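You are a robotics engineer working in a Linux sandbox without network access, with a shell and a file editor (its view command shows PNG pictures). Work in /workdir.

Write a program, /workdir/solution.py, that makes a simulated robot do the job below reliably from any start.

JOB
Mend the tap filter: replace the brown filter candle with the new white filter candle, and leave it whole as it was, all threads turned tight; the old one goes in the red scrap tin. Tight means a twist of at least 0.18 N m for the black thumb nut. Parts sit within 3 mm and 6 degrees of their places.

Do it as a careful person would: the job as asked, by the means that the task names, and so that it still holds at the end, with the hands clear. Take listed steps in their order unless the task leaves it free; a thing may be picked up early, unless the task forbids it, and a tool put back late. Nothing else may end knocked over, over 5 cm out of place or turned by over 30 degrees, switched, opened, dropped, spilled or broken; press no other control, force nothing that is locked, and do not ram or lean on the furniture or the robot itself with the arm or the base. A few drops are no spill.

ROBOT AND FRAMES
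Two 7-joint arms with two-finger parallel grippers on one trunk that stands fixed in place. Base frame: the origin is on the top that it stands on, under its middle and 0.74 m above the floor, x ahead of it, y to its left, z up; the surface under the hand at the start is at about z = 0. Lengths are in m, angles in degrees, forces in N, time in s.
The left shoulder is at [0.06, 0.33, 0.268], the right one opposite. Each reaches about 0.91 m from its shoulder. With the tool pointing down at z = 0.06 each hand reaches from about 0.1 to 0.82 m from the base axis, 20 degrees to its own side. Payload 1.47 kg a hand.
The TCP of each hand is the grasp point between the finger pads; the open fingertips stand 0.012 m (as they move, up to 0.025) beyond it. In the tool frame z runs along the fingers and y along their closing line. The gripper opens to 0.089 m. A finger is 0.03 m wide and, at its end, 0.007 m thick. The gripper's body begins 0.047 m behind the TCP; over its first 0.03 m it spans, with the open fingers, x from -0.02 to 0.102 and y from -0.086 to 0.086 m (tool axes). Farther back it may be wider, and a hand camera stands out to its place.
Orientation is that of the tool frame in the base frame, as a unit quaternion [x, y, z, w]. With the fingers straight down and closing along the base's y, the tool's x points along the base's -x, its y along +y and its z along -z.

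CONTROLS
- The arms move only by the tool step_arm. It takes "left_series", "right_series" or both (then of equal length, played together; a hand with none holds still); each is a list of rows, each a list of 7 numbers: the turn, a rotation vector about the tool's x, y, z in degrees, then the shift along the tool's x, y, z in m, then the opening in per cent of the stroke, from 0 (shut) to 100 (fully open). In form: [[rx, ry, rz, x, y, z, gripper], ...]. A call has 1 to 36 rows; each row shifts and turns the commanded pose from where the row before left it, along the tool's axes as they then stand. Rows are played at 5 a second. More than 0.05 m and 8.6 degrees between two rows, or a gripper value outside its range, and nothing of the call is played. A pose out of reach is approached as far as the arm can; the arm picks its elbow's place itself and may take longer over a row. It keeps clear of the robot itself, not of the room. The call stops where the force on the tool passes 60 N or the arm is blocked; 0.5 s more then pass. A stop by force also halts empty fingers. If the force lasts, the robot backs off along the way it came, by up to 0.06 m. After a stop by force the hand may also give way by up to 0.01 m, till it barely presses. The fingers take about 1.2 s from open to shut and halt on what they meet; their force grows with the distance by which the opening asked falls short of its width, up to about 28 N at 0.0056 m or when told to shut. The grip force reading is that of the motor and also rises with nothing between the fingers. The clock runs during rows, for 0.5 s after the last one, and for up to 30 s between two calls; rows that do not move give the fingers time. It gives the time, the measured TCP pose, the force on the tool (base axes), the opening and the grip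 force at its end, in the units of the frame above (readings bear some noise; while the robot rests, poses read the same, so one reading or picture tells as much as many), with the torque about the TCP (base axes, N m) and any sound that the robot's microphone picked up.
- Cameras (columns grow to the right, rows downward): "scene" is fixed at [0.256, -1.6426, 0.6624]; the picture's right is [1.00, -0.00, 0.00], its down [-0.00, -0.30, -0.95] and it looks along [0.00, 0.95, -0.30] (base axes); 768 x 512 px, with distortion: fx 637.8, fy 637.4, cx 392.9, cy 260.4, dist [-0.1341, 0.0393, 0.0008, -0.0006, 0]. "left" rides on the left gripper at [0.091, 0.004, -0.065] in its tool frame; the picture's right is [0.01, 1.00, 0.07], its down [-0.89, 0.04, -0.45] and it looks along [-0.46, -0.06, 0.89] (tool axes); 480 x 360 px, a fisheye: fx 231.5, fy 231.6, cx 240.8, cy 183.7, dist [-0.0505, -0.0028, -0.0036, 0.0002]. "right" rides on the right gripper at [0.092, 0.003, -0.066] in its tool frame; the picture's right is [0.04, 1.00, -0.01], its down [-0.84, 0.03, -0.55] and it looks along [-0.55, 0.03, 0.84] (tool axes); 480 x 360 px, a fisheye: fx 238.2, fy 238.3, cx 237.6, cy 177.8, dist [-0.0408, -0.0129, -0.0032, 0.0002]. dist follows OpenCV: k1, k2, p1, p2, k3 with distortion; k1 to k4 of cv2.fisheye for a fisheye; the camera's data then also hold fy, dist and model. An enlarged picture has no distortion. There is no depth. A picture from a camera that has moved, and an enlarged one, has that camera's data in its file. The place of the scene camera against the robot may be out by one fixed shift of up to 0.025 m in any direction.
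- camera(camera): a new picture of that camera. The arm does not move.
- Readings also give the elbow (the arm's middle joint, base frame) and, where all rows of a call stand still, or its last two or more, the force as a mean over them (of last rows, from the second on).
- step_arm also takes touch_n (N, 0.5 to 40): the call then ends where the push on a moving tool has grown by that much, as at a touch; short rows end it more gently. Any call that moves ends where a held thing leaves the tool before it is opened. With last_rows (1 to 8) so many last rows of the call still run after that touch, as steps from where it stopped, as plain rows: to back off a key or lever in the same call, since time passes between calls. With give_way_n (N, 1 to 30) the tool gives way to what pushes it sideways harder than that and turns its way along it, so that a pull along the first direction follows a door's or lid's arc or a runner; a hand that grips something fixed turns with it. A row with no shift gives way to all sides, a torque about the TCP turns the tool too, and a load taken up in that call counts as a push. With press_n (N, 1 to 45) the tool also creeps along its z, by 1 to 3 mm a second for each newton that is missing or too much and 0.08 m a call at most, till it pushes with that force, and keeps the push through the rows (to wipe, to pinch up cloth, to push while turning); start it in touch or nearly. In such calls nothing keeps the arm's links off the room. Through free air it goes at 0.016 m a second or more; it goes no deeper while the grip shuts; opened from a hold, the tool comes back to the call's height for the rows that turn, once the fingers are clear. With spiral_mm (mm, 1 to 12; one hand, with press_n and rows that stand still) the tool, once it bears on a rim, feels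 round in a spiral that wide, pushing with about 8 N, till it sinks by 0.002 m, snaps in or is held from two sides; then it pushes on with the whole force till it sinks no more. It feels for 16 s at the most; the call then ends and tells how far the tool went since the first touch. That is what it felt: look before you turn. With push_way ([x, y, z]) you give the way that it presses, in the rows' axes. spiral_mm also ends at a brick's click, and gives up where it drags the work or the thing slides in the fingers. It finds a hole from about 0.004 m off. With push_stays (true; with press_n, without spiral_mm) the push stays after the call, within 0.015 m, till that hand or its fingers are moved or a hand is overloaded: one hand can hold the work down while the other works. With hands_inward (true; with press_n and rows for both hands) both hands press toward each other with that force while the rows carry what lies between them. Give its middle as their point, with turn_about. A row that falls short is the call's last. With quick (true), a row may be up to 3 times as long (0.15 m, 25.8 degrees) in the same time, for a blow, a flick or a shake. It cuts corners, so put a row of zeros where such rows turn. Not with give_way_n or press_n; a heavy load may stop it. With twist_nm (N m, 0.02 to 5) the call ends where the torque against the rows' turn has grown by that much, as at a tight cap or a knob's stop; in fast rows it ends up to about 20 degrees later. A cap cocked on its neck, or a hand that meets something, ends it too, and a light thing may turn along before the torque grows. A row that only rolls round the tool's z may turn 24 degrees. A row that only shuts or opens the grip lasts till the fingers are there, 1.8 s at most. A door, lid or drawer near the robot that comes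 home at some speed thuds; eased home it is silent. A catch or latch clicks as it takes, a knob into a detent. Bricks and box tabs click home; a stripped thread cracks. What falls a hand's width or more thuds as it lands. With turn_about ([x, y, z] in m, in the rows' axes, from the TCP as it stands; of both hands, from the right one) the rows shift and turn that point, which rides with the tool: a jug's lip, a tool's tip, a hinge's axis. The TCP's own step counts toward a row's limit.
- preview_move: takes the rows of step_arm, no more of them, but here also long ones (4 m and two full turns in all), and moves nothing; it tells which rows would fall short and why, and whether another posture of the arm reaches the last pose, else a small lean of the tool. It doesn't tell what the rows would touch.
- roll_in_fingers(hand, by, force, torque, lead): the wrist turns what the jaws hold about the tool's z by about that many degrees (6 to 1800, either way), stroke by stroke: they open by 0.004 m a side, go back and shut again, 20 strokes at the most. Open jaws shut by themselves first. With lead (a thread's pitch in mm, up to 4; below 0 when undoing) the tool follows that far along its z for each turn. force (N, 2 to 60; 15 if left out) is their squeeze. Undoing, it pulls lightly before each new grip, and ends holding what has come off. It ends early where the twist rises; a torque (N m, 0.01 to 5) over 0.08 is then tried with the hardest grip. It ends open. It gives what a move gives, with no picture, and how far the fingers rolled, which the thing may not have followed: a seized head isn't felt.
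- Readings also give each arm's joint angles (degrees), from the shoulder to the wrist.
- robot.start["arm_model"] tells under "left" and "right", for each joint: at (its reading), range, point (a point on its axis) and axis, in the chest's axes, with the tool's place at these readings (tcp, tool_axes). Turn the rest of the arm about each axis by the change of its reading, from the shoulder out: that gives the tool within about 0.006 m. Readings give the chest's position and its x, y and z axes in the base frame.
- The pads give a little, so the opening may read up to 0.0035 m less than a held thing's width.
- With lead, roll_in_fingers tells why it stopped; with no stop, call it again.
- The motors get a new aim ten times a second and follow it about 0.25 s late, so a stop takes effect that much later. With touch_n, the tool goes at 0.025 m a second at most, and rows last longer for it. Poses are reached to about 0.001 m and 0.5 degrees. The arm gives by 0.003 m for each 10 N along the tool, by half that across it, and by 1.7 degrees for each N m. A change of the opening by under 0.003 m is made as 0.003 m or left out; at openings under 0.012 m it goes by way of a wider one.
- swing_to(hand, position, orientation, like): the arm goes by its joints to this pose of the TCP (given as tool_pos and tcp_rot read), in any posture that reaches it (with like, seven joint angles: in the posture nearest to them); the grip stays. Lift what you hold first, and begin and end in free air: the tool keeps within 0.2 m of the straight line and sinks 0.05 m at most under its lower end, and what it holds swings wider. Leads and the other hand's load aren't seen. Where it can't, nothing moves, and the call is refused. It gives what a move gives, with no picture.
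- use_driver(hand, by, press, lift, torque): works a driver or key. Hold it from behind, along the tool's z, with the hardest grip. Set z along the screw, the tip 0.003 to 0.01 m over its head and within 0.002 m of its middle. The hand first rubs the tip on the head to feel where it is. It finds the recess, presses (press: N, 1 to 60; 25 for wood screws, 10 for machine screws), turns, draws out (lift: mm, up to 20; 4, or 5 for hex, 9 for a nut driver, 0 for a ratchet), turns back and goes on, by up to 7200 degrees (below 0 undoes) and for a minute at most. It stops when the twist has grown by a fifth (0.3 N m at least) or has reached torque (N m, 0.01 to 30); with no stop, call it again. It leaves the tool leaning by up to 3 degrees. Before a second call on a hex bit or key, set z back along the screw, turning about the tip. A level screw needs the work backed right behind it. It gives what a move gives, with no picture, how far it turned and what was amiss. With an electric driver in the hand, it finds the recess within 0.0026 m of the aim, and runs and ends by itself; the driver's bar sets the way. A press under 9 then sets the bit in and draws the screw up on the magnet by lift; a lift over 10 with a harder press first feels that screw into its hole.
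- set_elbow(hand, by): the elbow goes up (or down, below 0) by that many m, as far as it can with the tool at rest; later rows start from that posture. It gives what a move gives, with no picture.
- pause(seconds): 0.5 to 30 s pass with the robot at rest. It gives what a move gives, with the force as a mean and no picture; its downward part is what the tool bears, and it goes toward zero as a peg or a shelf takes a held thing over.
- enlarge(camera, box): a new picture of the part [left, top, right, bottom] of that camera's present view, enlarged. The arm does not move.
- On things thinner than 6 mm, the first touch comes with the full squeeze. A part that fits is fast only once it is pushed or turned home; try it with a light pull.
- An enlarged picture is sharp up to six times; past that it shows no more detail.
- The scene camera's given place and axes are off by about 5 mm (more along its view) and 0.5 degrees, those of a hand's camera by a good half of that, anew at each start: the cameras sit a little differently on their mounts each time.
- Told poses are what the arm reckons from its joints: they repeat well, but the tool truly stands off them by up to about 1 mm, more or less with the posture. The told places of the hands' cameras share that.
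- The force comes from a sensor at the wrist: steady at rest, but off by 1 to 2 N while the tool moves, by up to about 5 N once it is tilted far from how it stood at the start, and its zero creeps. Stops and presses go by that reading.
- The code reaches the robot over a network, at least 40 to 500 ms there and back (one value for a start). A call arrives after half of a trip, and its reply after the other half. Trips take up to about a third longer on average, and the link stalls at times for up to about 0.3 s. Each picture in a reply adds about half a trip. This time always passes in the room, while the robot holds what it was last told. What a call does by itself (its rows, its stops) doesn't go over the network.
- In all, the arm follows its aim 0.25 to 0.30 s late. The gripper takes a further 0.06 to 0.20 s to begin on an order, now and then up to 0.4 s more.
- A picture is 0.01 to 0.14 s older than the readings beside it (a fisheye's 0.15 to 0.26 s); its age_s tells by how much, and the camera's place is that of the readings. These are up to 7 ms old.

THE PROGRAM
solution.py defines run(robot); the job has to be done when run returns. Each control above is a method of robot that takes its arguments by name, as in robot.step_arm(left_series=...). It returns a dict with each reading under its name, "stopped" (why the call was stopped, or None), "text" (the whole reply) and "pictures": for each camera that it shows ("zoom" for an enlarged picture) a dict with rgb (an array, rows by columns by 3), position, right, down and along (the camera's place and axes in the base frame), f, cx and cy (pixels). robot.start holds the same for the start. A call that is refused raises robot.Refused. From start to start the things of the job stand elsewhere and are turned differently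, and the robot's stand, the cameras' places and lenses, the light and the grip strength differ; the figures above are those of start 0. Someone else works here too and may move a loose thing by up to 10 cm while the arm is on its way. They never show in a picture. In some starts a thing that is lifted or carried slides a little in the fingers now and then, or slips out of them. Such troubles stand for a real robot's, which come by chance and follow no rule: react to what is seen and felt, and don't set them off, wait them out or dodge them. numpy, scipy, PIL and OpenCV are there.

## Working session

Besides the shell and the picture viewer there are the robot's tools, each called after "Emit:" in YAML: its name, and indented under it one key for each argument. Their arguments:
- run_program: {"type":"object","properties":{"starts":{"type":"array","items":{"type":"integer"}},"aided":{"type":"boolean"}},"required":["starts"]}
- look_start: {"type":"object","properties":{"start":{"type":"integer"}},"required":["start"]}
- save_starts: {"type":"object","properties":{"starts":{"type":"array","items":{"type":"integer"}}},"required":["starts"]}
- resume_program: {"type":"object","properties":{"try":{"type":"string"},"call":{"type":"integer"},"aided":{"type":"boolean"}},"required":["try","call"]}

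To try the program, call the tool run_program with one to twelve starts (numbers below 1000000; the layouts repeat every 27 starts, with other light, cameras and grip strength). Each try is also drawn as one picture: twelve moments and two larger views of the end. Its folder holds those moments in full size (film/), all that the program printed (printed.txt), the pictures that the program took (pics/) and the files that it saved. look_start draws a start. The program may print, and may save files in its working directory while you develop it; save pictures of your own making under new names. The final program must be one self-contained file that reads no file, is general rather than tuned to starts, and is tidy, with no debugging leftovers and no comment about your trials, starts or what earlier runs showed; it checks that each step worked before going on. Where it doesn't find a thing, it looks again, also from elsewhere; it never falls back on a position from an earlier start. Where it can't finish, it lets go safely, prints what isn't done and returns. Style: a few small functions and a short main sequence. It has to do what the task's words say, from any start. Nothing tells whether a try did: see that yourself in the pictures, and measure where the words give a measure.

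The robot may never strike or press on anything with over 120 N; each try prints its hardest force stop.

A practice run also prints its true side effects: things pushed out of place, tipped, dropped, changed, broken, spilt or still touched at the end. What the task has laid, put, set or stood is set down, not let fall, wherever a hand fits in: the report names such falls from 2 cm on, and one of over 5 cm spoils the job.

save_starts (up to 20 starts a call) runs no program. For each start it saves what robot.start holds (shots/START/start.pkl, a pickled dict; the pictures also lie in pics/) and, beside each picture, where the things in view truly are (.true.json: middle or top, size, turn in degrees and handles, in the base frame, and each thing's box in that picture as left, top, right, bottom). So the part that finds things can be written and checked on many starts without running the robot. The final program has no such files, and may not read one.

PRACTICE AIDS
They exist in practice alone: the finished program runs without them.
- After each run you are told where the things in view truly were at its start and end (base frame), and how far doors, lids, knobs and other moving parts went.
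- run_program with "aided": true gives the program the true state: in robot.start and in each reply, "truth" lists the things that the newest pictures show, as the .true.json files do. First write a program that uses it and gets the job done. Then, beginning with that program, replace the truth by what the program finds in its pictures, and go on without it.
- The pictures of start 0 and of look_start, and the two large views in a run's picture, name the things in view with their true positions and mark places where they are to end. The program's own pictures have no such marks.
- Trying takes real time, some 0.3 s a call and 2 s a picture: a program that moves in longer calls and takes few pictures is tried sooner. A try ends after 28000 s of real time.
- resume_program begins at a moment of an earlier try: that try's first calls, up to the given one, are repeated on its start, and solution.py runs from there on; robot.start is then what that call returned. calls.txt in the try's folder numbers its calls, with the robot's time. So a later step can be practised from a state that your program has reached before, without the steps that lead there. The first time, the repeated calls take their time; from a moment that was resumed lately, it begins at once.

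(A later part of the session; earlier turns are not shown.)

Emit:
run_program:
  starts: [6,13,1,20,22,24,26,9,4,7]
  aided: true

```text
start 6: the program ran to its end; ended at 2006 s after 968 calls; force stops 0; side effects: tf lid was dropped, not set down; tf glass was dropped, not set down; picture: runs/012_start6/film.png
truly, at the start (base frame, m): blue filter foot middle [0.207, -0.047, 0.075], turned -31.0 degrees; white filter candle middle [0.192, 0.121, 0.046], turned -178.0 degrees; clear filter tube middle [0.207, -0.047, 0.072], turned -31.0 degrees; blue filter lid middle [0.207, -0.047, 0.129], turned -31.0 degrees; black thumb nut middle [0.207, -0.047, 0.149], turned -31.0 degrees; brown filter candle middle [0.207, -0.047, 0.072], turned -31.0 degrees; scrap top [0.3, -0.317, -0.004], turned -74.0 degrees; tap filter leaflet middle [0.505, -0.038, 0.124], turned -78.0 degrees; red scrap tin middle [0.3, -0.317, 0.008], turned -74.0 degrees
truly, at the end (base frame, m): blue filter foot middle [0.209, -0.051, 0.075], turned -30.0 degrees; white filter candle middle [0.209, -0.051, 0.072], turned 51.0 degrees; clear filter tube middle [0.209, -0.051, 0.072], turned -27.0 degrees; blue filter lid middle [0.209, -0.052, 0.129], turned -174.0 degrees; black thumb nut middle [0.373, -0.054, 0.0], turned 157.0 degrees; brown filter candle middle [0.298, -0.32, 0.04], turned 45.0 degrees; scrap top [0.3, -0.317, -0.004], turned -74.0 degrees
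truly, parts that move: brown gift mailer right front ear turns from 90 (shut) to 0 (open) degrees: -0 at the start, -0 to -0 on the way, -0 at the end; brown gift mailer front wall turns from 90 (shut) to 0 (open) degrees: 0 at the start, 0 to 0 on the way, 0 at the end; brown gift mailer back wall turns from 90 (shut) to 0 (open) degrees: -0 at the start, -0 to -0 on the way, -0 at the end; brown gift mailer right back ear turns from 90 (shut) to 0 (open) degrees: 0 at the start, 0 to 0 on the way, 0 at the end
Setback: the thumb nut left the fingers.
Setback: the lid left the fingers.
Setback: the white candle left the fingers.
Setback: the clear tube left the fingers.
Setback: the lid is not where it was.
Setback: the lid left the fingers.
Setback: the thumb nut left the fingers.
Setback: the fingers met something on their way down.
Setback: the fingers met something on their way down.
Setback: the fingers met something on their way down.
Setback: the fingers met something on their way down.
Setback: the fingers met something on their way down.
Setback: the fingers met something on their way down.
Setback: the fingers met something on their way down.
Setback: the fingers met something on their way down.
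Setback: the fingers met something on their way down.
Not done: put back thumb nut
Not done: tighten

start 13: the program ran to its end; ended at 1655 s after 782 calls; force stops 0; side effects: tf nut on the floor; picture: runs/012_start13/film.png
truly, at the start (base frame, m): blue filter foot middle [0.416, 0.108, 0.087], turned -25.0 degrees; white filter candle middle [0.174, 0.038, 0.056], turned -8.0 degrees; clear filter tube middle [0.416, 0.108, 0.084], turned -25.0 degrees; blue filter lid middle [0.416, 0.108, 0.143], turned -25.0 degrees; black thumb nut middle [0.416, 0.108, 0.166], turned -140.0 degrees; brown filter candle middle [0.416, 0.108, 0.084], turned -25.0 degrees; scrap top [0.653, 0.138, 0.004], turned 25.0 degrees; tap filter leaflet middle [0.386, 0.39, 0.132], turned 11.0 degrees; candle board middle [0.211, 0.064, 0.013], turned 9.0 degrees
truly, at the end (base frame, m): blue filter foot middle [0.414, 0.111, 0.087], turned -24.0 degrees; white filter candle middle [0.415, 0.112, 0.084], turned 26.0 degrees; clear filter tube middle [0.414, 0.111, 0.084], turned -14.0 degrees; blue filter lid middle [0.414, 0.111, 0.143], turned 180.0 degrees; brown filter candle middle [0.653, 0.139, 0.05], turned 110.0 degrees; scrap top [0.653, 0.139, 0.004], turned 25.0 degrees; tap filter leaflet middle [0.386, 0.39, 0.132], turned 11.0 degrees
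truly, parts that move: brown gift mailer front wall turns from 90 (shut) to 0 (open) degrees: 0 at the start, 0 to 0 on the way, 0 at the end; brown gift mailer right front ear turns from 90 (shut) to 0 (open) degrees: -0 at the start, -0 to -0 on the way, -0 at the end
Setback: the clear tube left the fingers.
Setback: the lid left the fingers.
Setback: the lid was not found.
Setback: the lid was not found.
Setback: the lid was not found.
Setback: the thumb nut left the fingers.
Setback: the thumb nut was not found.
Setback: the thumb nut was not found.
Setback: the thumb nut was not found.
Setback: the thumb nut is not where it was.
Setback: the thumb nut is not where it was.
Setback: the thumb nut is not where it was.
Setback: the thumb nut was not found.
Setback: the thumb nut is not where it was.
Setback: the thumb nut was not found.
Not done: put back thumb nut
Not done: tighten

start 1: the program ran to its end; ended at 1419 s after 672 calls; force stops 0; side effects: none; picture: runs/012_start1/film.png
truly, at the start (base frame, m): blue filter foot middle [0.293, -0.035, 0.074], turned -111.0 degrees; white filter candle middle [0.295, 0.269, 0.045], turned -171.0 degrees; clear filter tube middle [0.293, -0.035, 0.071], turned -111.0 degrees; blue filter lid middle [0.293, -0.035, 0.127], turned -111.0 degrees; black thumb nut middle [0.293, -0.035, 0.146], turned -111.0 degrees; brown filter candle middle [0.293, -0.035, 0.071], turned -111.0 degrees; scrap top [0.308, -0.267, -0.004], turned -76.0 degrees; red scrap tin middle [0.308, -0.267, 0.007], turned -76.0 degrees; tap filter leaflet middle [0.595, -0.05, 0.125], turned -85.0 degrees; candle board middle [0.314, 0.246, 0.004], turned -66.0 degrees
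truly, at the end (base frame, m): blue filter foot middle [0.292, -0.037, 0.074], turned -112.0 degrees; white filter candle middle [0.292, -0.038, 0.071], turned -176.0 degrees; clear filter tube middle [0.293, -0.037, 0.071], turned 103.0 degrees; blue filter lid middle [0.292, -0.038, 0.127], turned -81.0 degrees; black thumb nut middle [0.292, -0.037, 0.146], turned 77.0 degrees; brown filter candle middle [0.309, -0.269, 0.04], turned 10.0 degrees; scrap top [0.308, -0.267, -0.004], turned -76.0 degrees
truly, parts that move: brown gift mailer front wall turns from 90 (shut) to 0 (open) degrees: 0 at the start, 0 to 0 on the way, 0 at the end; brown gift mailer back wall turns from 90 (shut) to 0 (open) degrees: -0 at the start, -0 to -0 on the way, -0 at the end; brown gift mailer right outer wall turns from 90 (shut) to 0 (open) degrees: -0 at the start, -0 to -0 on the way, -0 at the end; brown gift mailer left back ear turns from 90 (shut) to 0 (open) degrees: 0 at the start, 0 to 0 on the way, 0 at the end
Setback: the thumb nut left the fingers.
Setback: the thumb nut was not found.
Setback: the thumb nut was not found.
Setback: the thumb nut is not where it was.
Setback: the lid left the fingers.
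Setback: the lid left the fingers.
Setback: the lid left the fingers.
Setback: the thumb nut left the fingers.

start 20: the program ran to its end; ended at 1127 s after 503 calls; force stops 0; side effects: none; picture: runs/012_start20/film.png
truly, at the start (base frame, m): blue filter foot middle [0.191, 0.046, 0.077], turned -77.0 degrees; white filter candle middle [0.209, 0.211, 0.047], turned 84.0 degrees; clear filter tube middle [0.191, 0.046, 0.074], turned -77.0 degrees; blue filter lid middle [0.191, 0.046, 0.131], turned -77.0 degrees; black thumb nut middle [0.191, 0.046, 0.153], turned -41.0 degrees; brown filter candle middle [0.191, 0.046, 0.074], turned -77.0 degrees; scrap top [0.259, -0.18, -0.003], turned -132.0 degrees; tap filter leaflet middle [0.511, -0.04, 0.125], turned -94.0 degrees; candle board middle [0.26, 0.201, 0.005], turned -138.0 degrees; red scrap tin middle [0.259, -0.18, 0.008], turned -132.0 degrees
truly, at the end (base frame, m): blue filter foot middle [0.191, 0.046, 0.077], turned -77.0 degrees; white filter candle middle [0.133, 0.201, 0.009], turned 174.0 degrees; clear filter tube middle [0.38, 0.201, 0.043], turned -92.0 degrees; blue filter lid middle [0.324, 0.086, 0.004], turned -77.0 degrees; black thumb nut middle [0.309, -0.023, 0.001], turned -55.0 degrees; brown filter candle middle [0.26, -0.179, 0.041], turned -121.0 degrees; scrap top [0.26, -0.179, -0.003], turned -132.0 degrees; pink wrapped soap middle [0.276, 0.682, 0.002], turned -102.0 degrees; folded red t-shirt middle [0.053, 0.754, 0.002], turned -95.0 degrees
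truly, parts that move: brown gift mailer lid turns from 90 (shut) to 0 (open) degrees: 0 at the start, 0 to 0 on the way, 0 at the end
Setback: the white candle left the fingers.
Setback: the right hand did not get where it was sent.
Setback: the right hand did not get where it was sent.
Setback: the fingers did not get hold of the white candle.
Setback: the fingers did not get hold of the white candle.
Setback: the fingers did not get hold of the white candle.
Setback: the fingers did not get hold of the white candle.
Setback: the fingers did not get hold of the white candle.
Setback: the fingers did not get hold of the white candle.
Setback: the fingers did not get hold of the white candle.
Not done: put back white candle
Not done: put back clear tube
Not done: put back lid
Not done: put back thumb nut
Not done: tighten

start 22: the program ran to its end; ended at 1226 s after 536 calls; force stops 0; side effects: none; picture: runs/012_start22/film.png
truly, at the start (base frame, m): blue filter foot middle [0.351, -0.252, 0.085], turned -38.0 degrees; white filter candle middle [0.212, -0.093, 0.054], turned -29.0 degrees; clear filter tube middle [0.351, -0.252, 0.082], turned -38.0 degrees; blue filter lid middle [0.351, -0.252, 0.142], turned -38.0 degrees; black thumb nut middle [0.351, -0.252, 0.163], turned 41.0 degrees; brown filter candle middle [0.351, -0.252, 0.082], turned -38.0 degrees; scrap top [0.411, -0.52, 0.001], turned -54.0 degrees; tap filter leaflet middle [0.567, -0.123, 0.13], turned -48.0 degrees; candle board middle [0.174, -0.083, 0.01], turned -50.0 degrees
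truly, at the end (base frame, m): blue filter foot middle [0.351, -0.252, 0.085], turned -38.0 degrees; white filter candle middle [0.351, -0.252, 0.082], turned -56.0 degrees; clear filter tube middle [0.401, -0.372, 0.024], turned 17.0 degrees; blue filter lid middle [0.471, -0.325, 0.009], turned -53.0 degrees; black thumb nut middle [0.353, -0.392, 0.006], turned -138.0 degrees; brown filter candle middle [0.412, -0.518, 0.048], turned -68.0 degrees; scrap top [0.411, -0.52, 0.001], turned -54.0 degrees; red scrap tin middle [0.411, -0.52, 0.013], turned -54.0 degrees
truly, parts that move: brown gift mailer right inner wall turns from 90 (shut) to 0 (open) degrees: 0 at the start, 0 to 0 on the way, 0 at the end; brown gift mailer back wall turns from 90 (shut) to 0 (open) degrees: -0 at the start, -0 to -0 on the way, -0 at the end
Setback: the clear tube left the fingers.
Setback: the fingers met something on their way down.
Setback: the fingers met something on their way down.
Setback: the fingers met something on their way down.
Setback: the clear tube was not found.
Setback: the clear tube was not found.
Setback: the clear tube was not found.
Setback: the clear tube was not found.
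Setback: the fingers met something on their way down.
Setback: the clear tube was not found.
Not done: put back clear tube
Not done: put back lid
Not done: put back thumb nut
Not done: tighten

start 24: the program ran to its end; ended at 1665 s after 830 calls; force stops 0; side effects: none; picture: runs/012_start24/film.png
truly, at the start (base frame, m): blue filter foot middle [0.27, -0.257, 0.084], turned 5.0 degrees; white filter candle middle [0.191, -0.029, 0.054], turned 112.0 degrees; clear filter tube middle [0.27, -0.257, 0.081], turned 5.0 degrees; blue filter lid middle [0.27, -0.257, 0.14], turned 5.0 degrees; black thumb nut middle [0.27, -0.257, 0.16], turned 5.0 degrees; brown filter candle middle [0.27, -0.257, 0.081], turned 5.0 degrees; scrap top [0.435, -0.445, 0.002], turned -48.0 degrees; tap filter leaflet middle [0.504, -0.01, 0.13], turned -52.0 degrees; red scrap tin middle [0.435, -0.445, 0.013], turned -48.0 degrees; candle board middle [0.212, -0.021, 0.011], turned -84.0 degrees
truly, at the end (base frame, m): blue filter foot middle [0.263, -0.252, 0.084], turned 4.0 degrees; white filter candle middle [0.264, -0.253, 0.081], turned 74.0 degrees; clear filter tube middle [0.263, -0.253, 0.081], turned 131.0 degrees; blue filter lid middle [0.263, -0.252, 0.14], turned -23.0 degrees; black thumb nut middle [0.263, -0.252, 0.16], turned -27.0 degrees; brown filter candle middle [0.436, -0.446, 0.048], turned 50.0 degrees; scrap top [0.436, -0.446, 0.002], turned -48.0 degrees
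truly, parts that move: brown gift mailer right inner wall turns from 90 (shut) to 0 (open) degrees: 0 at the start, 0 to 0 on the way, 0 at the end; brown gift mailer right outer wall turns from 90 (shut) to 0 (open) degrees: -0 at the start, -0 to -0 on the way, -0 at the end; brown gift mailer back wall turns from 90 (shut) to 0 (open) degrees: -0 at the start, -0 to -0 on the way, -0 at the end
Setback: the clear tube left the fingers.
Setback: the fingers met something on their way down.
Setback: the fingers met something on their way down.
Setback: the fingers met something on their way down.
Setback: the fingers met something on their way down.
Setback: the fingers met something on their way down.
Setback: the fingers met something on their way down.
Setback: the lid left the fingers.
Setback: the thumb nut left the fingers.
Setback: the thumb nut is not where it was.
Setback: the thumb nut is not where it was.

start 26: the program ran to its end; ended at 1086 s after 444 calls; force stops 0; side effects: none; picture: runs/012_start26/film.png
truly, at the start (base frame, m): blue filter foot middle [0.344, -0.178, 0.084], turned 0.0 degrees; white filter candle middle [0.235, -0.027, 0.054], turned 97.0 degrees; clear filter tube middle [0.344, -0.178, 0.08], turned 0.0 degrees; blue filter lid middle [0.344, -0.178, 0.139], turned 0.0 degrees; black thumb nut middle [0.344, -0.178, 0.161], turned -124.0 degrees; brown filter candle middle [0.344, -0.178, 0.08], turned 0.0 degrees; scrap top [0.523, -0.323, 0.002], turned -12.0 degrees; tap filter leaflet middle [0.573, 0.097, 0.131], turned -43.0 degrees; candle board middle [0.19, -0.015, 0.011], turned -53.0 degrees; red scrap tin middle [0.523, -0.323, 0.012], turned -12.0 degrees
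truly, at the end (base frame, m): blue filter foot middle [0.343, -0.18, 0.084], turned 0.0 degrees; white filter candle middle [0.235, -0.027, 0.054], turned 97.0 degrees; clear filter tube middle [0.343, -0.18, 0.08], turned 0.0 degrees; blue filter lid middle [0.343, -0.18, 0.139], turned 0.0 degrees; black thumb nut middle [0.392, -0.275, 0.01], turned 162.0 degrees; brown filter candle middle [0.343, -0.18, 0.08], turned 0.0 degrees; scrap top [0.523, -0.323, 0.002], turned -12.0 degrees
truly, parts that move: brown gift mailer right front ear turns from 90 (shut) to 0 (open) degrees: -0 at the start, -0 to -0 on the way, -0 at the end; brown gift mailer front wall turns from 90 (shut) to 0 (open) degrees: 0 at the start, 0 to 0 on the way, 0 at the end
Setback: the thumb nut left the fingers.
Setback: the thumb nut is not where it was.
Setback: the thumb nut is not where it was.
Setback: the thumb nut is not where it was.
Setback: the thumb nut is not where it was.
Setback: the thumb nut is not where it was.
Setback: the thumb nut is not where it was.
Setback: the thumb nut is not where it was.
Setback: the thumb nut is not where it was.
Setback: the thumb nut is not where it was.
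Not done: take off thumb nut
Not done: take off lid
Not done: take off clear tube
Not done: scrap brown candle
Not done: put back white candle
Not done: put back clear tube
Not done: put back lid
Not done: put back thumb nut
Not done: tighten

start 9: the program ran to its end; ended at 954 s after 429 calls; force stops 1, the hardest at 90 N; side effects: none; picture: runs/012_start9/film.png
truly, at the start (base frame, m): blue filter foot middle [0.299, -0.11, 0.076], turned 18.0 degrees; white filter candle middle [0.112, 0.076, 0.047], turned -28.0 degrees; clear filter tube middle [0.299, -0.11, 0.073], turned 18.0 degrees; blue filter lid middle [0.299, -0.11, 0.13], turned 18.0 degrees; black thumb nut middle [0.299, -0.11, 0.152], turned -109.0 degrees; brown filter candle middle [0.299, -0.11, 0.073], turned 18.0 degrees; scrap top [0.479, -0.23, -0.003], turned -60.0 degrees; tap filter leaflet middle [0.508, 0.109, 0.125], turned -34.0 degrees; red scrap tin middle [0.479, -0.23, 0.007], turned -60.0 degrees
truly, at the end (base frame, m): blue filter foot middle [0.284, -0.076, 0.076], turned 21.0 degrees; white filter candle middle [0.112, 0.076, 0.047], turned -28.0 degrees; clear filter tube middle [0.284, -0.076, 0.073], turned 23.0 degrees; blue filter lid middle [0.284, -0.075, 0.13], turned -28.0 degrees; black thumb nut middle [0.354, -0.153, 0.005], turned 66.0 degrees; brown filter candle middle [0.284, -0.076, 0.073], turned 21.0 degrees; scrap top [0.479, -0.23, -0.003], turned -60.0 degrees
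truly, parts that move: brown gift mailer back wall turns from 90 (shut) to 0 (open) degrees: -0 at the start, -0 to -0 on the way, -0 at the end; brown gift mailer right wall top turns from 90 (shut) to 0 (open) degrees: 0 at the start, 0 to 0 on the way, 0 at the end; brown gift mailer right inner wall turns from 90 (shut) to 0 (open) degrees: 0 at the start, 0 to 0 on the way, 0 at the end; brown gift mailer lid turns from 90 (shut) to 0 (open) degrees: -0 at the start, -0 to -0 on the way, -0 at the end
Setback: the thumb nut left the fingers.
Setback: the thumb nut is not where it was.
Setback: the thumb nut was not found.
Setback: the thumb nut was not found.
Setback: the left hand did not get where it was sent.
Setback: the thumb nut is not where it was.
Setback: the thumb nut is not where it was.
Setback: the thumb nut is not where it was.
Setback: the thumb nut is not where it was.
Setback: the right hand did not get where it was sent.
Not done: take off thumb nut
Not done: take off lid
Not done: take off clear tube
Not done: scrap brown candle
Not done: put back white candle
Not done: put back clear tube
Not done: put back lid
Not done: put back thumb nut
Not done: tighten

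start 4: the program ran to its end; ended at 835 s after 438 calls; force stops 0; side effects: none; picture: runs/012_start4/film.png
truly, at the start (base frame, m): blue filter foot middle [0.386, -0.273, 0.08], turned -39.0 degrees; white filter candle middle [0.235, -0.096, 0.049], turned -12.0 degrees; clear filter tube middle [0.386, -0.273, 0.076], turned -39.0 degrees; blue filter lid middle [0.386, -0.273, 0.136], turned -39.0 degrees; black thumb nut middle [0.386, -0.273, 0.159], turned -161.0 degrees; brown filter candle middle [0.386, -0.273, 0.076], turned -39.0 degrees; scrap top [0.495, -0.43, -0.005], turned -45.0 degrees; tap filter leaflet middle [0.588, -0.078, 0.124], turned -65.0 degrees; candle board middle [0.269, -0.077, 0.004], turned -62.0 degrees; red scrap tin middle [0.495, -0.43, 0.005], turned -45.0 degrees
truly, at the end (base frame, m): blue filter foot middle [0.385, -0.275, 0.08], turned -39.0 degrees; white filter candle middle [0.385, -0.275, 0.076], turned -42.0 degrees; clear filter tube middle [0.386, -0.276, 0.076], turned -160.0 degrees; blue filter lid middle [0.385, -0.276, 0.136], turned -41.0 degrees; black thumb nut middle [0.385, -0.275, 0.157], turned 79.0 degrees; brown filter candle middle [0.496, -0.429, 0.042], turned 81.0 degrees; scrap top [0.495, -0.43, -0.005], turned -45.0 degrees
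truly, parts that move: brown gift mailer front wall turns from 90 (shut) to 0 (open) degrees: 0 at the start, 0 to 0 on the way, 0 at the end
Setback: the thumb nut left the fingers.
Setback: the thumb nut left the fingers.

start 7: the program ran to its end; ended at 1187 s after 513 calls; force stops 7, the hardest at 386 N; side effects: none; picture: runs/012_start7/film.png
truly, at the start (base frame, m): blue filter foot middle [0.51, 0.093, 0.08], turned -2.0 degrees; white filter candle middle [0.322, -0.035, 0.049], turned -107.0 degrees; clear filter tube middle [0.51, 0.093, 0.077], turned -2.0 degrees; blue filter lid middle [0.51, 0.093, 0.137], turned -2.0 degrees; black thumb nut middle [0.51, 0.093, 0.16], turned -10.0 degrees; brown filter candle middle [0.51, 0.093, 0.077], turned -2.0 degrees; scrap top [0.786, 0.022, -0.004], turned 3.0 degrees; tap filter leaflet middle [0.555, 0.32, 0.124], turned 0.0 degrees; candle board middle [0.264, -0.018, 0.005], turned 30.0 degrees
truly, at the end (base frame, m): blue filter foot middle [0.51, 0.093, 0.08], turned -2.0 degrees; white filter candle middle [0.509, 0.093, 0.077], turned -61.0 degrees; clear filter tube middle [0.51, 0.093, 0.077], turned -62.0 degrees; blue filter lid middle [0.511, 0.093, 0.137], turned 89.0 degrees; black thumb nut middle [0.577, -0.003, 0.0], turned -131.0 degrees; brown filter candle middle [0.787, 0.018, 0.043], turned -3.0 degrees; scrap top [0.786, 0.022, -0.004], turned 3.0 degrees
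truly, parts that move: brown gift mailer left outer wall turns from 90 (shut) to 0 (open) degrees: -0 at the start, -0 to -0 on the way, -0 at the end; brown gift mailer right outer wall turns from 90 (shut) to 0 (open) degrees: -0 at the start, -0 to -0 on the way, -0 at the end; brown gift mailer right inner wall turns from 90 (shut) to 0 (open) degrees: 0 at the start, 0 to 0 on the way, 0 at the end; brown gift mailer front wall turns from 90 (shut) to 0 (open) degrees: 0 at the start, 0 to 0 on the way, 0 at the end
Setback: the thumb nut left the fingers.
Setback: the thumb nut was not found.
Setback: the thumb nut was not found.
Setback: the thumb nut was not found.
Setback: the thumb nut is not where it was.
Setback: the thumb nut was not found.
Setback: the left hand did not get where it was sent.
Setback: the right hand did not get where it was sent.
Setback: the left hand did not get where it was sent.
Setback: the right hand did not get where it was sent.
Setback: the left hand did not get where it was sent.
Setback: the right hand did not get where it was sent.
Setback: the left hand did not get where it was sent.
Setback: the right hand did not get where it was sent.
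Not done: put back thumb nut
Not done: tighten
```

```bash
cd /workdir && ls && wc -l src/*.py && ls runs 2>/dev/null | tail -15; cat lg.sh; cat build.sh
```

```text
body.py
build.sh
dev.py
e1.py
e2.py
e3.py
kin.py
lg.sh
lib0.py
meas.py
mkfault.py
mock.py
montage.py
pics
runs
shots
show_truth.py
solution.py
src
src_010
src_011
start0
stats.py
sub.py
t1.py
t10.py
t11.py
t12.py
t13.py
t14.py
t15.py
t16.py
t17.py
t18.py
t19.py
t2.py
t20.py
t3.py
t4.py
t5.py
t6.py
t7.py
t8.py
t9.py
v
  111 src/a_geom.py
  199 src/b_vision.py
   50 src/c_table.py
  162 src/d_hand.py
  188 src/e_bench.py
  200 src/f_find.py
  304 src/g_job.py
  105 src/z_dev.py
   40 src/zz_fault.py
   12 src/zz_tmp.py
 1371 total
011_start26
011_start3
011_start6
011_start8
011_start9
012_start1
012_start13
012_start20
012_start22
012_start24
012_start26
012_start4
012_start6
012_start7
012_start9
#!/bin/bash
# lg.sh dir from to : compact log between call numbers
awk -v a=$2 -v b=$3 '{ if (match($0,/^   c[0-9]+/)) c=substr($0,5,RLENGTH-4)+0; if (c>=a && c<=b) print }' runs/$1/log.txt | grep -v 'search#' | sed -E "s/ j \[[^]]*\]//; s/ step_//; s/\('([a-z])[a-z_]*', ([0-9.]+)\)/\1\2/g; s/, / /g; s/STOP row ([0-9]+) \([a-z]+ hand\):/STOP\1/; s/the force on the tool changed.*/touch/; s/^ +//" | cut -c1-${4:-170}
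#!/bin/bash
cd /workdir
if [ "$1" = final ]; then cat src/[a-y]_*.py > solution.py; else cat src/[a-y]_*.py src/z_dev.py $@ > solution.py; fi
python3 -c "import ast;ast.parse(open('solution.py').read());exec(open('solution.py').read())"; wc -l solution.py; date
```

```bash
cd /workdir && cat src/g_job.py
```

```text
# ---------------------------------------------------------------- handling

def reach_for(bench, hand, part, lean=0):
    """Bring the open fingers over the part and look at it. Gives the pose for gripping it."""
    if not hand.measured:
        measure(bench, hand)
    hand.opening, frame, hold = part.span(lean) + .02, bench.frame_of(part), part.hold(lean)
    grasp = bench.stance(hand, part, frame, hold, clearance(bench, frame[:3, 3]))[1]
    top = bench.rod_top if part in bench.stack else frame[2, 3] + part.height
    bench.bring(hand, at_height(grasp, top + .045))
    locate(bench, hand, part)
    return bench.frame_of(part) @ inv(frame) @ grasp


def close_in(hand, grasp):
    hand.move(at_height(grasp, hand.aim[2, 3]))
    if hand.feel(grasp) and hand.tool[2, 3] > grasp[2, 3] + .007:
        raise Setback("the fingers met something on their way down")


def clearance(bench, place):
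    """How far a part at that place has to rise to come off the rod, or else off its peg or the table."""
    return bench.rod_top - place[2] + .016 if norm((place - bench.foot[:3, 3])[:2]) < .01 else .035


def take(bench, part, goal=None, leans=(0,)):
    """Pick up a part with the hand and the hold that suit both its place and its goal. Gives the hand."""
    if bench.holder(part):
        return bench.holder(part)
    options, lift = [], clearance(bench, bench.frame_of(part)[:3, 3])
    for hand, lean in product(bench.hands.values(), leans):
        cost = bench.stance(hand, part, bench.frame_of(part), part.hold(lean), lift)[0]
        if goal is not None:
            cost += bench.stance(hand, part, pose(goal), part.hold(lean), clearance(bench, goal) + .01, "rod")[0]
        options.append((cost + abs(lean) / 60 + .2 * hand.resting - .2 * hand.measured, hand, lean))
    _, hand, lean = min(options, key=first)
    grasp = reach_for(bench, hand, part, lean)
    part.frame, part.astray, hand.opening = bench.frame_of(part), True, part.span(lean) + .012
    close_in(hand, grasp)
    hand.grip(part, lean)
    hand.load, hand.hold = part, part.hold(lean)
    if part in bench.stack:
        bench.stack.remove(part)
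    hand.move(raised(hand.aim, .003), raised(hand.aim, lift), pace=.012)
    return hand


def hover(bench, hand, place, height, *but):
    """Carry the held part, upright, to that height over a place, and look."""
    bench.bring(hand, raised(bench.stance(hand, hand.load, pose(place), hand.hold, height, *but)[1], height))
    view = hand.look()
    check_hold(hand, view)
    return view


def upright_at(hand, place):
    """The tool pose, nearest to the present one, that has the held part standing at a place."""
    return pose(place, UP * heading_of(hand.aim @ hand.hold)) @ inv(hand.hold)


def lower(hand, target):
    """Go straight down to about the target, till the hand bears. Gives how far above the target that was."""
    hand.move(at_height(target, hand.aim[2, 3]))
    if hand.aim[2, 3] < target[2, 3] + .012 or not hand.feel(raised(target, .009)):
        hand.feel(raised(target, -.014), pace=.002)
    return hand.tool[2, 3] - target[2, 3]


def set_down(hand, place):
    """Stand the held part at a place and let go. False if something is in the way."""
    part = hand.load
    if lower(hand, upright_at(hand, place)) > .006:
        hand.move(raised(hand.aim, .03))
        return False
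    hand.release()
    part.frame = pose(place)
    hand.move(raised(hand.aim, .04))
    return True


def hand_over(bench, giver):
    """Pass a part that was picked up fallen to the other hand, which takes it by its top. Gives that hand."""
    part, taker = giver.load, bench.other(giver)
    hold = pose(UP * max(part.height * WAIST + .002 - part.fingers, 0)) @ part.hold()
    bench.bring(giver, tool_pose((.32, 0, .35), 90 * taker.sense, -90) @ hold @ inv(giver.hold))
    check_hold(giver, giver.look())
    taker.opening, held = part.width + .02, giver.tool @ giver.hold
    bench.bring(taker, held @ inv(hold) @ pose(UP * -.08), alone=False)
    taker.feel(held @ inv(hold), 6)
    taker.grip(part)
    giver.release()
    taker.load, taker.hold, part.astray = part, inv(taker.tool) @ held, True
    taker.move(taker.aim @ pose(UP * -.15), pace=.03)
    return taker


def park(bench, hand):
    if hand.hold[2, 2] > -.5:
        hand = hand_over(bench, hand)
    place = parking_place(bench, hand)
    if not (is_bare(bench, hover(bench, hand, place, .035), place) and set_down(hand, place)):
        bench.free &= ~cells_near(place, .02)
        raise Setback(f"the spot for the {hand.load.name} was not free")


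def seat(hand, height):
    """Lower the held part slowly till the tool is at that height, feeling round where it catches on a rim."""
    for _ in range(6):
        before = hand.tool[2, 3]
        hand.feel(at_height(hand.aim, height - .004), 5, .002)
        if hand.tool[2, 3] < height + .0035:
            return True
        if hand.tool[2, 3] > before - .001:
            hand.play([np.eye(4)] * 2, press_n=8, spiral_mm=3)
            if hand.tool[2, 3] > before - .003:
                break
    return False


def put_on_rod(bench, hand):
    """Thread the held part onto the rod and lower it to its seat."""
    part = hand.load
    depth = bench.rod_top - bench.table - part.seat
    locate_filter(bench, hand, hover(bench, hand, raised(bench.foot, part.seat)[:3, 3], depth + .03, "rod"))
    target = upright_at(hand, raised(bench.foot, part.seat)[:3, 3])
    hand.move(raised(target, depth + .012), pace=.012)
    home = target[2, 3]
    if not (seat(hand, home + depth - .008) and (lower(hand, at_height(hand.aim, home)) < .003 or seat(hand, home))):
        hand.move(at_height(hand.aim, home + depth + .02), pace=.012)
        raise Setback(f"the {part.name} did not go down to its seat")
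    hand.release()
    bench.stack.append(part)
    hand.move(at_height(hand.aim, bench.rod_top + .045))


# ---------------------------------------------------------------- the thumb nut

PITCH, THREAD, TIGHT = .00125, .008, .3


def backed(tool):
    return raised(tool, .011) @ pose(UP * -.14)


def steadying_pose(bench, hand):
    """A pose with the shut fingertips on the foot and the hand leaning away from the rod."""
    balls, obstacles = hand_balls(0)[:6], bench.obstacles(hand, "rod")
    home, options = bearing(hand.shoulder - bench.foot[:3, 3]), []
    for aside, roll in product(range(-40, 141, 10), (-90, 90)):
        side = home - hand.sense * aside
        spot = transform(bench.foot @ pose(turn=UP * side), np.array([.041, 0, FOOT_TOP]) * bench.scale)
        tool = tool_pose(spot + UP * .004, side + 180, 40) @ pose(-UP * fingertip(0), UP * roll)
        cost = sum(hand.strain(each) + crowding(each, balls, obstacles) for each in (tool, backed(tool)))
        options.append((cost + abs(aside - 20) / 200, tool))
    return min(options, key=first)[1]


def steady(bench, helper, worker):
    """Press the foot onto the table, so that it does not turn with the nut."""
    helper.opening, target = 0, inv(bench.foot) @ steadying_pose(bench, helper)
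    bench.bring(helper, backed(bench.foot @ target), alone=False)
    locate_filter(bench, worker, worker.look())
    helper.move(raised(bench.foot @ target, .011), pace=.012)
    if abs(lower(helper, bench.foot @ target)) > .008:
        raise Setback("the foot could not be held down")
    helper.play([np.eye(4)] * 6, press_n=20, push_stays=True, push_way=(-helper.tool[2, :3]).tolist())


def take_nut(bench):
    """Set one hand's open fingers round the nut, just over the lid, with the other hand holding the foot."""
    worker = bench.hand_for(bench.foot[:3, 3])
    grasp = reach_for(bench, worker, bench.nut)
    steady(bench, bench.other(worker), worker)
    on_lid = raised(bench.foot, bench.lid.seat + bench.lid.height)
    close_in(worker, on_lid @ pose(turn=UP * heading_of(grasp)) @ inv(bench.nut.hold()))
    return worker, worker.aim[2, 3]


def regrip(hand, nut, level, wrist):
    hand.jaws(nut.width + .008)
    hand.roll(hand.wrist - wrist, hand.aim[2, 3] - level)
    hand.grip(nut)


def unscrew(bench):
    """Turn the nut off its thread, till it follows a light pull."""
    worker, level = take_nut(bench)
    for stroke in range(1, 17):
        regrip(worker, bench.nut, level, -145)
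        worker.roll(-300, -PITCH * 300 / 360)
        before = worker.aim
        if stroke * PITCH * 300 / 360 > THREAD and not worker.feel(raised(before, .007), 6, .0012):
            worker.feel(raised(before, -.001), pace=.002)
            bench.nut.seat = bench.lid.seat + bench.lid.height + THREAD
            return
    raise Setback("the nut did not come off its thread")


def tighten(bench):
    """Run the nut down its thread, then turn it slowly till it has twice withstood the twist."""
    worker, level = take_nut(bench)
    for stroke in range(1, 17):
        regrip(worker, bench.nut, level, 145)
        if worker.roll(300, PITCH * 300 / 360, 23.9 if stroke < 6 else 10, twist_nm=.12):
            for _ in range(2):
                regrip(worker, bench.nut, level, 70)
                if not worker.roll(70, 0, 2, twist_nm=TIGHT):
                    break
            else:
                return
    raise Setback("the nut did not get tight")


# ---------------------------------------------------------------- the job

def let_go(bench):
    """Open the empty hands and take them to rest; one that holds the foot down goes first."""
    busy = [hand for hand in bench.hands.values() if not hand.resting and not hand.load]
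    for hand in busy:
        if hand.opening:
            hand.jaws(min(hand.opening + .03, STROKE))
            hand.follow([hand.aim @ pose(UP * -max(bench.rod_top + .045 - hand.aim[2, 3], .04))])
    for hand in sorted(busy, key=lambda hand: hand.opening):
        if hand.aim[2, 3] < .12:
            hand.follow([raised(hand.aim, .011), backed(hand.aim)], .012)
        bench.rest(hand)


def recover(bench, part):
    """Find a part if it has gone astray, and stand it up if it has fallen over."""
    if part in bench.loose() and part.astray:
        seek(bench, part)
    if part.fallen and not bench.scrapped(part):
        park(bench, take(bench, part, leans=[90 * round(tilt_of(part.frame[:3, 2]) / 90)]))


def take_off(bench, part):
    park(bench, take(bench, part, parking_place(bench, bench.hand_for(bench.foot[:3, 3]))))


def scrap(bench, part):
    if bench.scrapped(part):
        return
    floor = UP * (bench.table + TIN_FLOOR)
    hand = take(bench, part, bench.tin + floor, (0, -20, -35, -45))
    views = chain([hover(bench, hand, bench.tin + floor, .04)], bench.look_round(hand, bench.tin))
    tin = next((tin for tin in (find_tin(view, bench.table) for view in views) if tin is not None), None)
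    if tin is None:
        raise Setback("the tin is not in sight")
    bench.tin = tin
    if norm((hand.tool @ hand.hold)[:3, 3] - tin - floor) > .05:
        hover(bench, hand, tin + floor, .04)
    if not set_down(hand, tin + floor):
        raise Setback("the brown candle did not get down to the tin's floor")
    locate(bench, hand, part)


def put_back(bench, part):
    put_on_rod(bench, take(bench, part, raised(bench.foot, part.seat)[:3, 3]))


def unload(bench):
    for hand in bench.hands.values():
        if hand.load:
            park(bench, hand)


def lay_down(bench):
    """Lower what could not be parked onto whatever is below it."""
    for hand in bench.hands.values():
        if hand.load:
            hand.feel(at_height(hand.aim, bench.table))
            hand.release()


def persist(bench, step, *parts):
    """Do a step, starting it anew after a setback. True if it got done."""
    for attempt in range(10):
        try:
            if attempt:
                let_go(bench)
            if attempt and attempt % 3 == 0:
                unload(bench)
            for part in parts:
                recover(bench, part)
            step(bench, *parts)
            return True
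        except bench.troubles as trouble:
            print(f"Setback: {trouble}.")
    return False


def run(robot):
    bench = Bench(robot)
    steps = [(survey,), (touch_table,), (unscrew,), (let_go,),
             *((take_off, part) for part in (bench.nut, bench.lid, bench.tube)), (scrap, bench.old),
             *((put_back, part) for part in (bench.new, bench.tube, bench.lid, bench.nut)), (tighten,)]
    while steps and persist(bench, *steps[0]):
        del steps[0]
    for step in (unload, lay_down, let_go):
        persist(bench, step)
    for step, *parts in steps:
        print("Not done:", step.__name__.replace("_", " "), *(part.name for part in parts))
```

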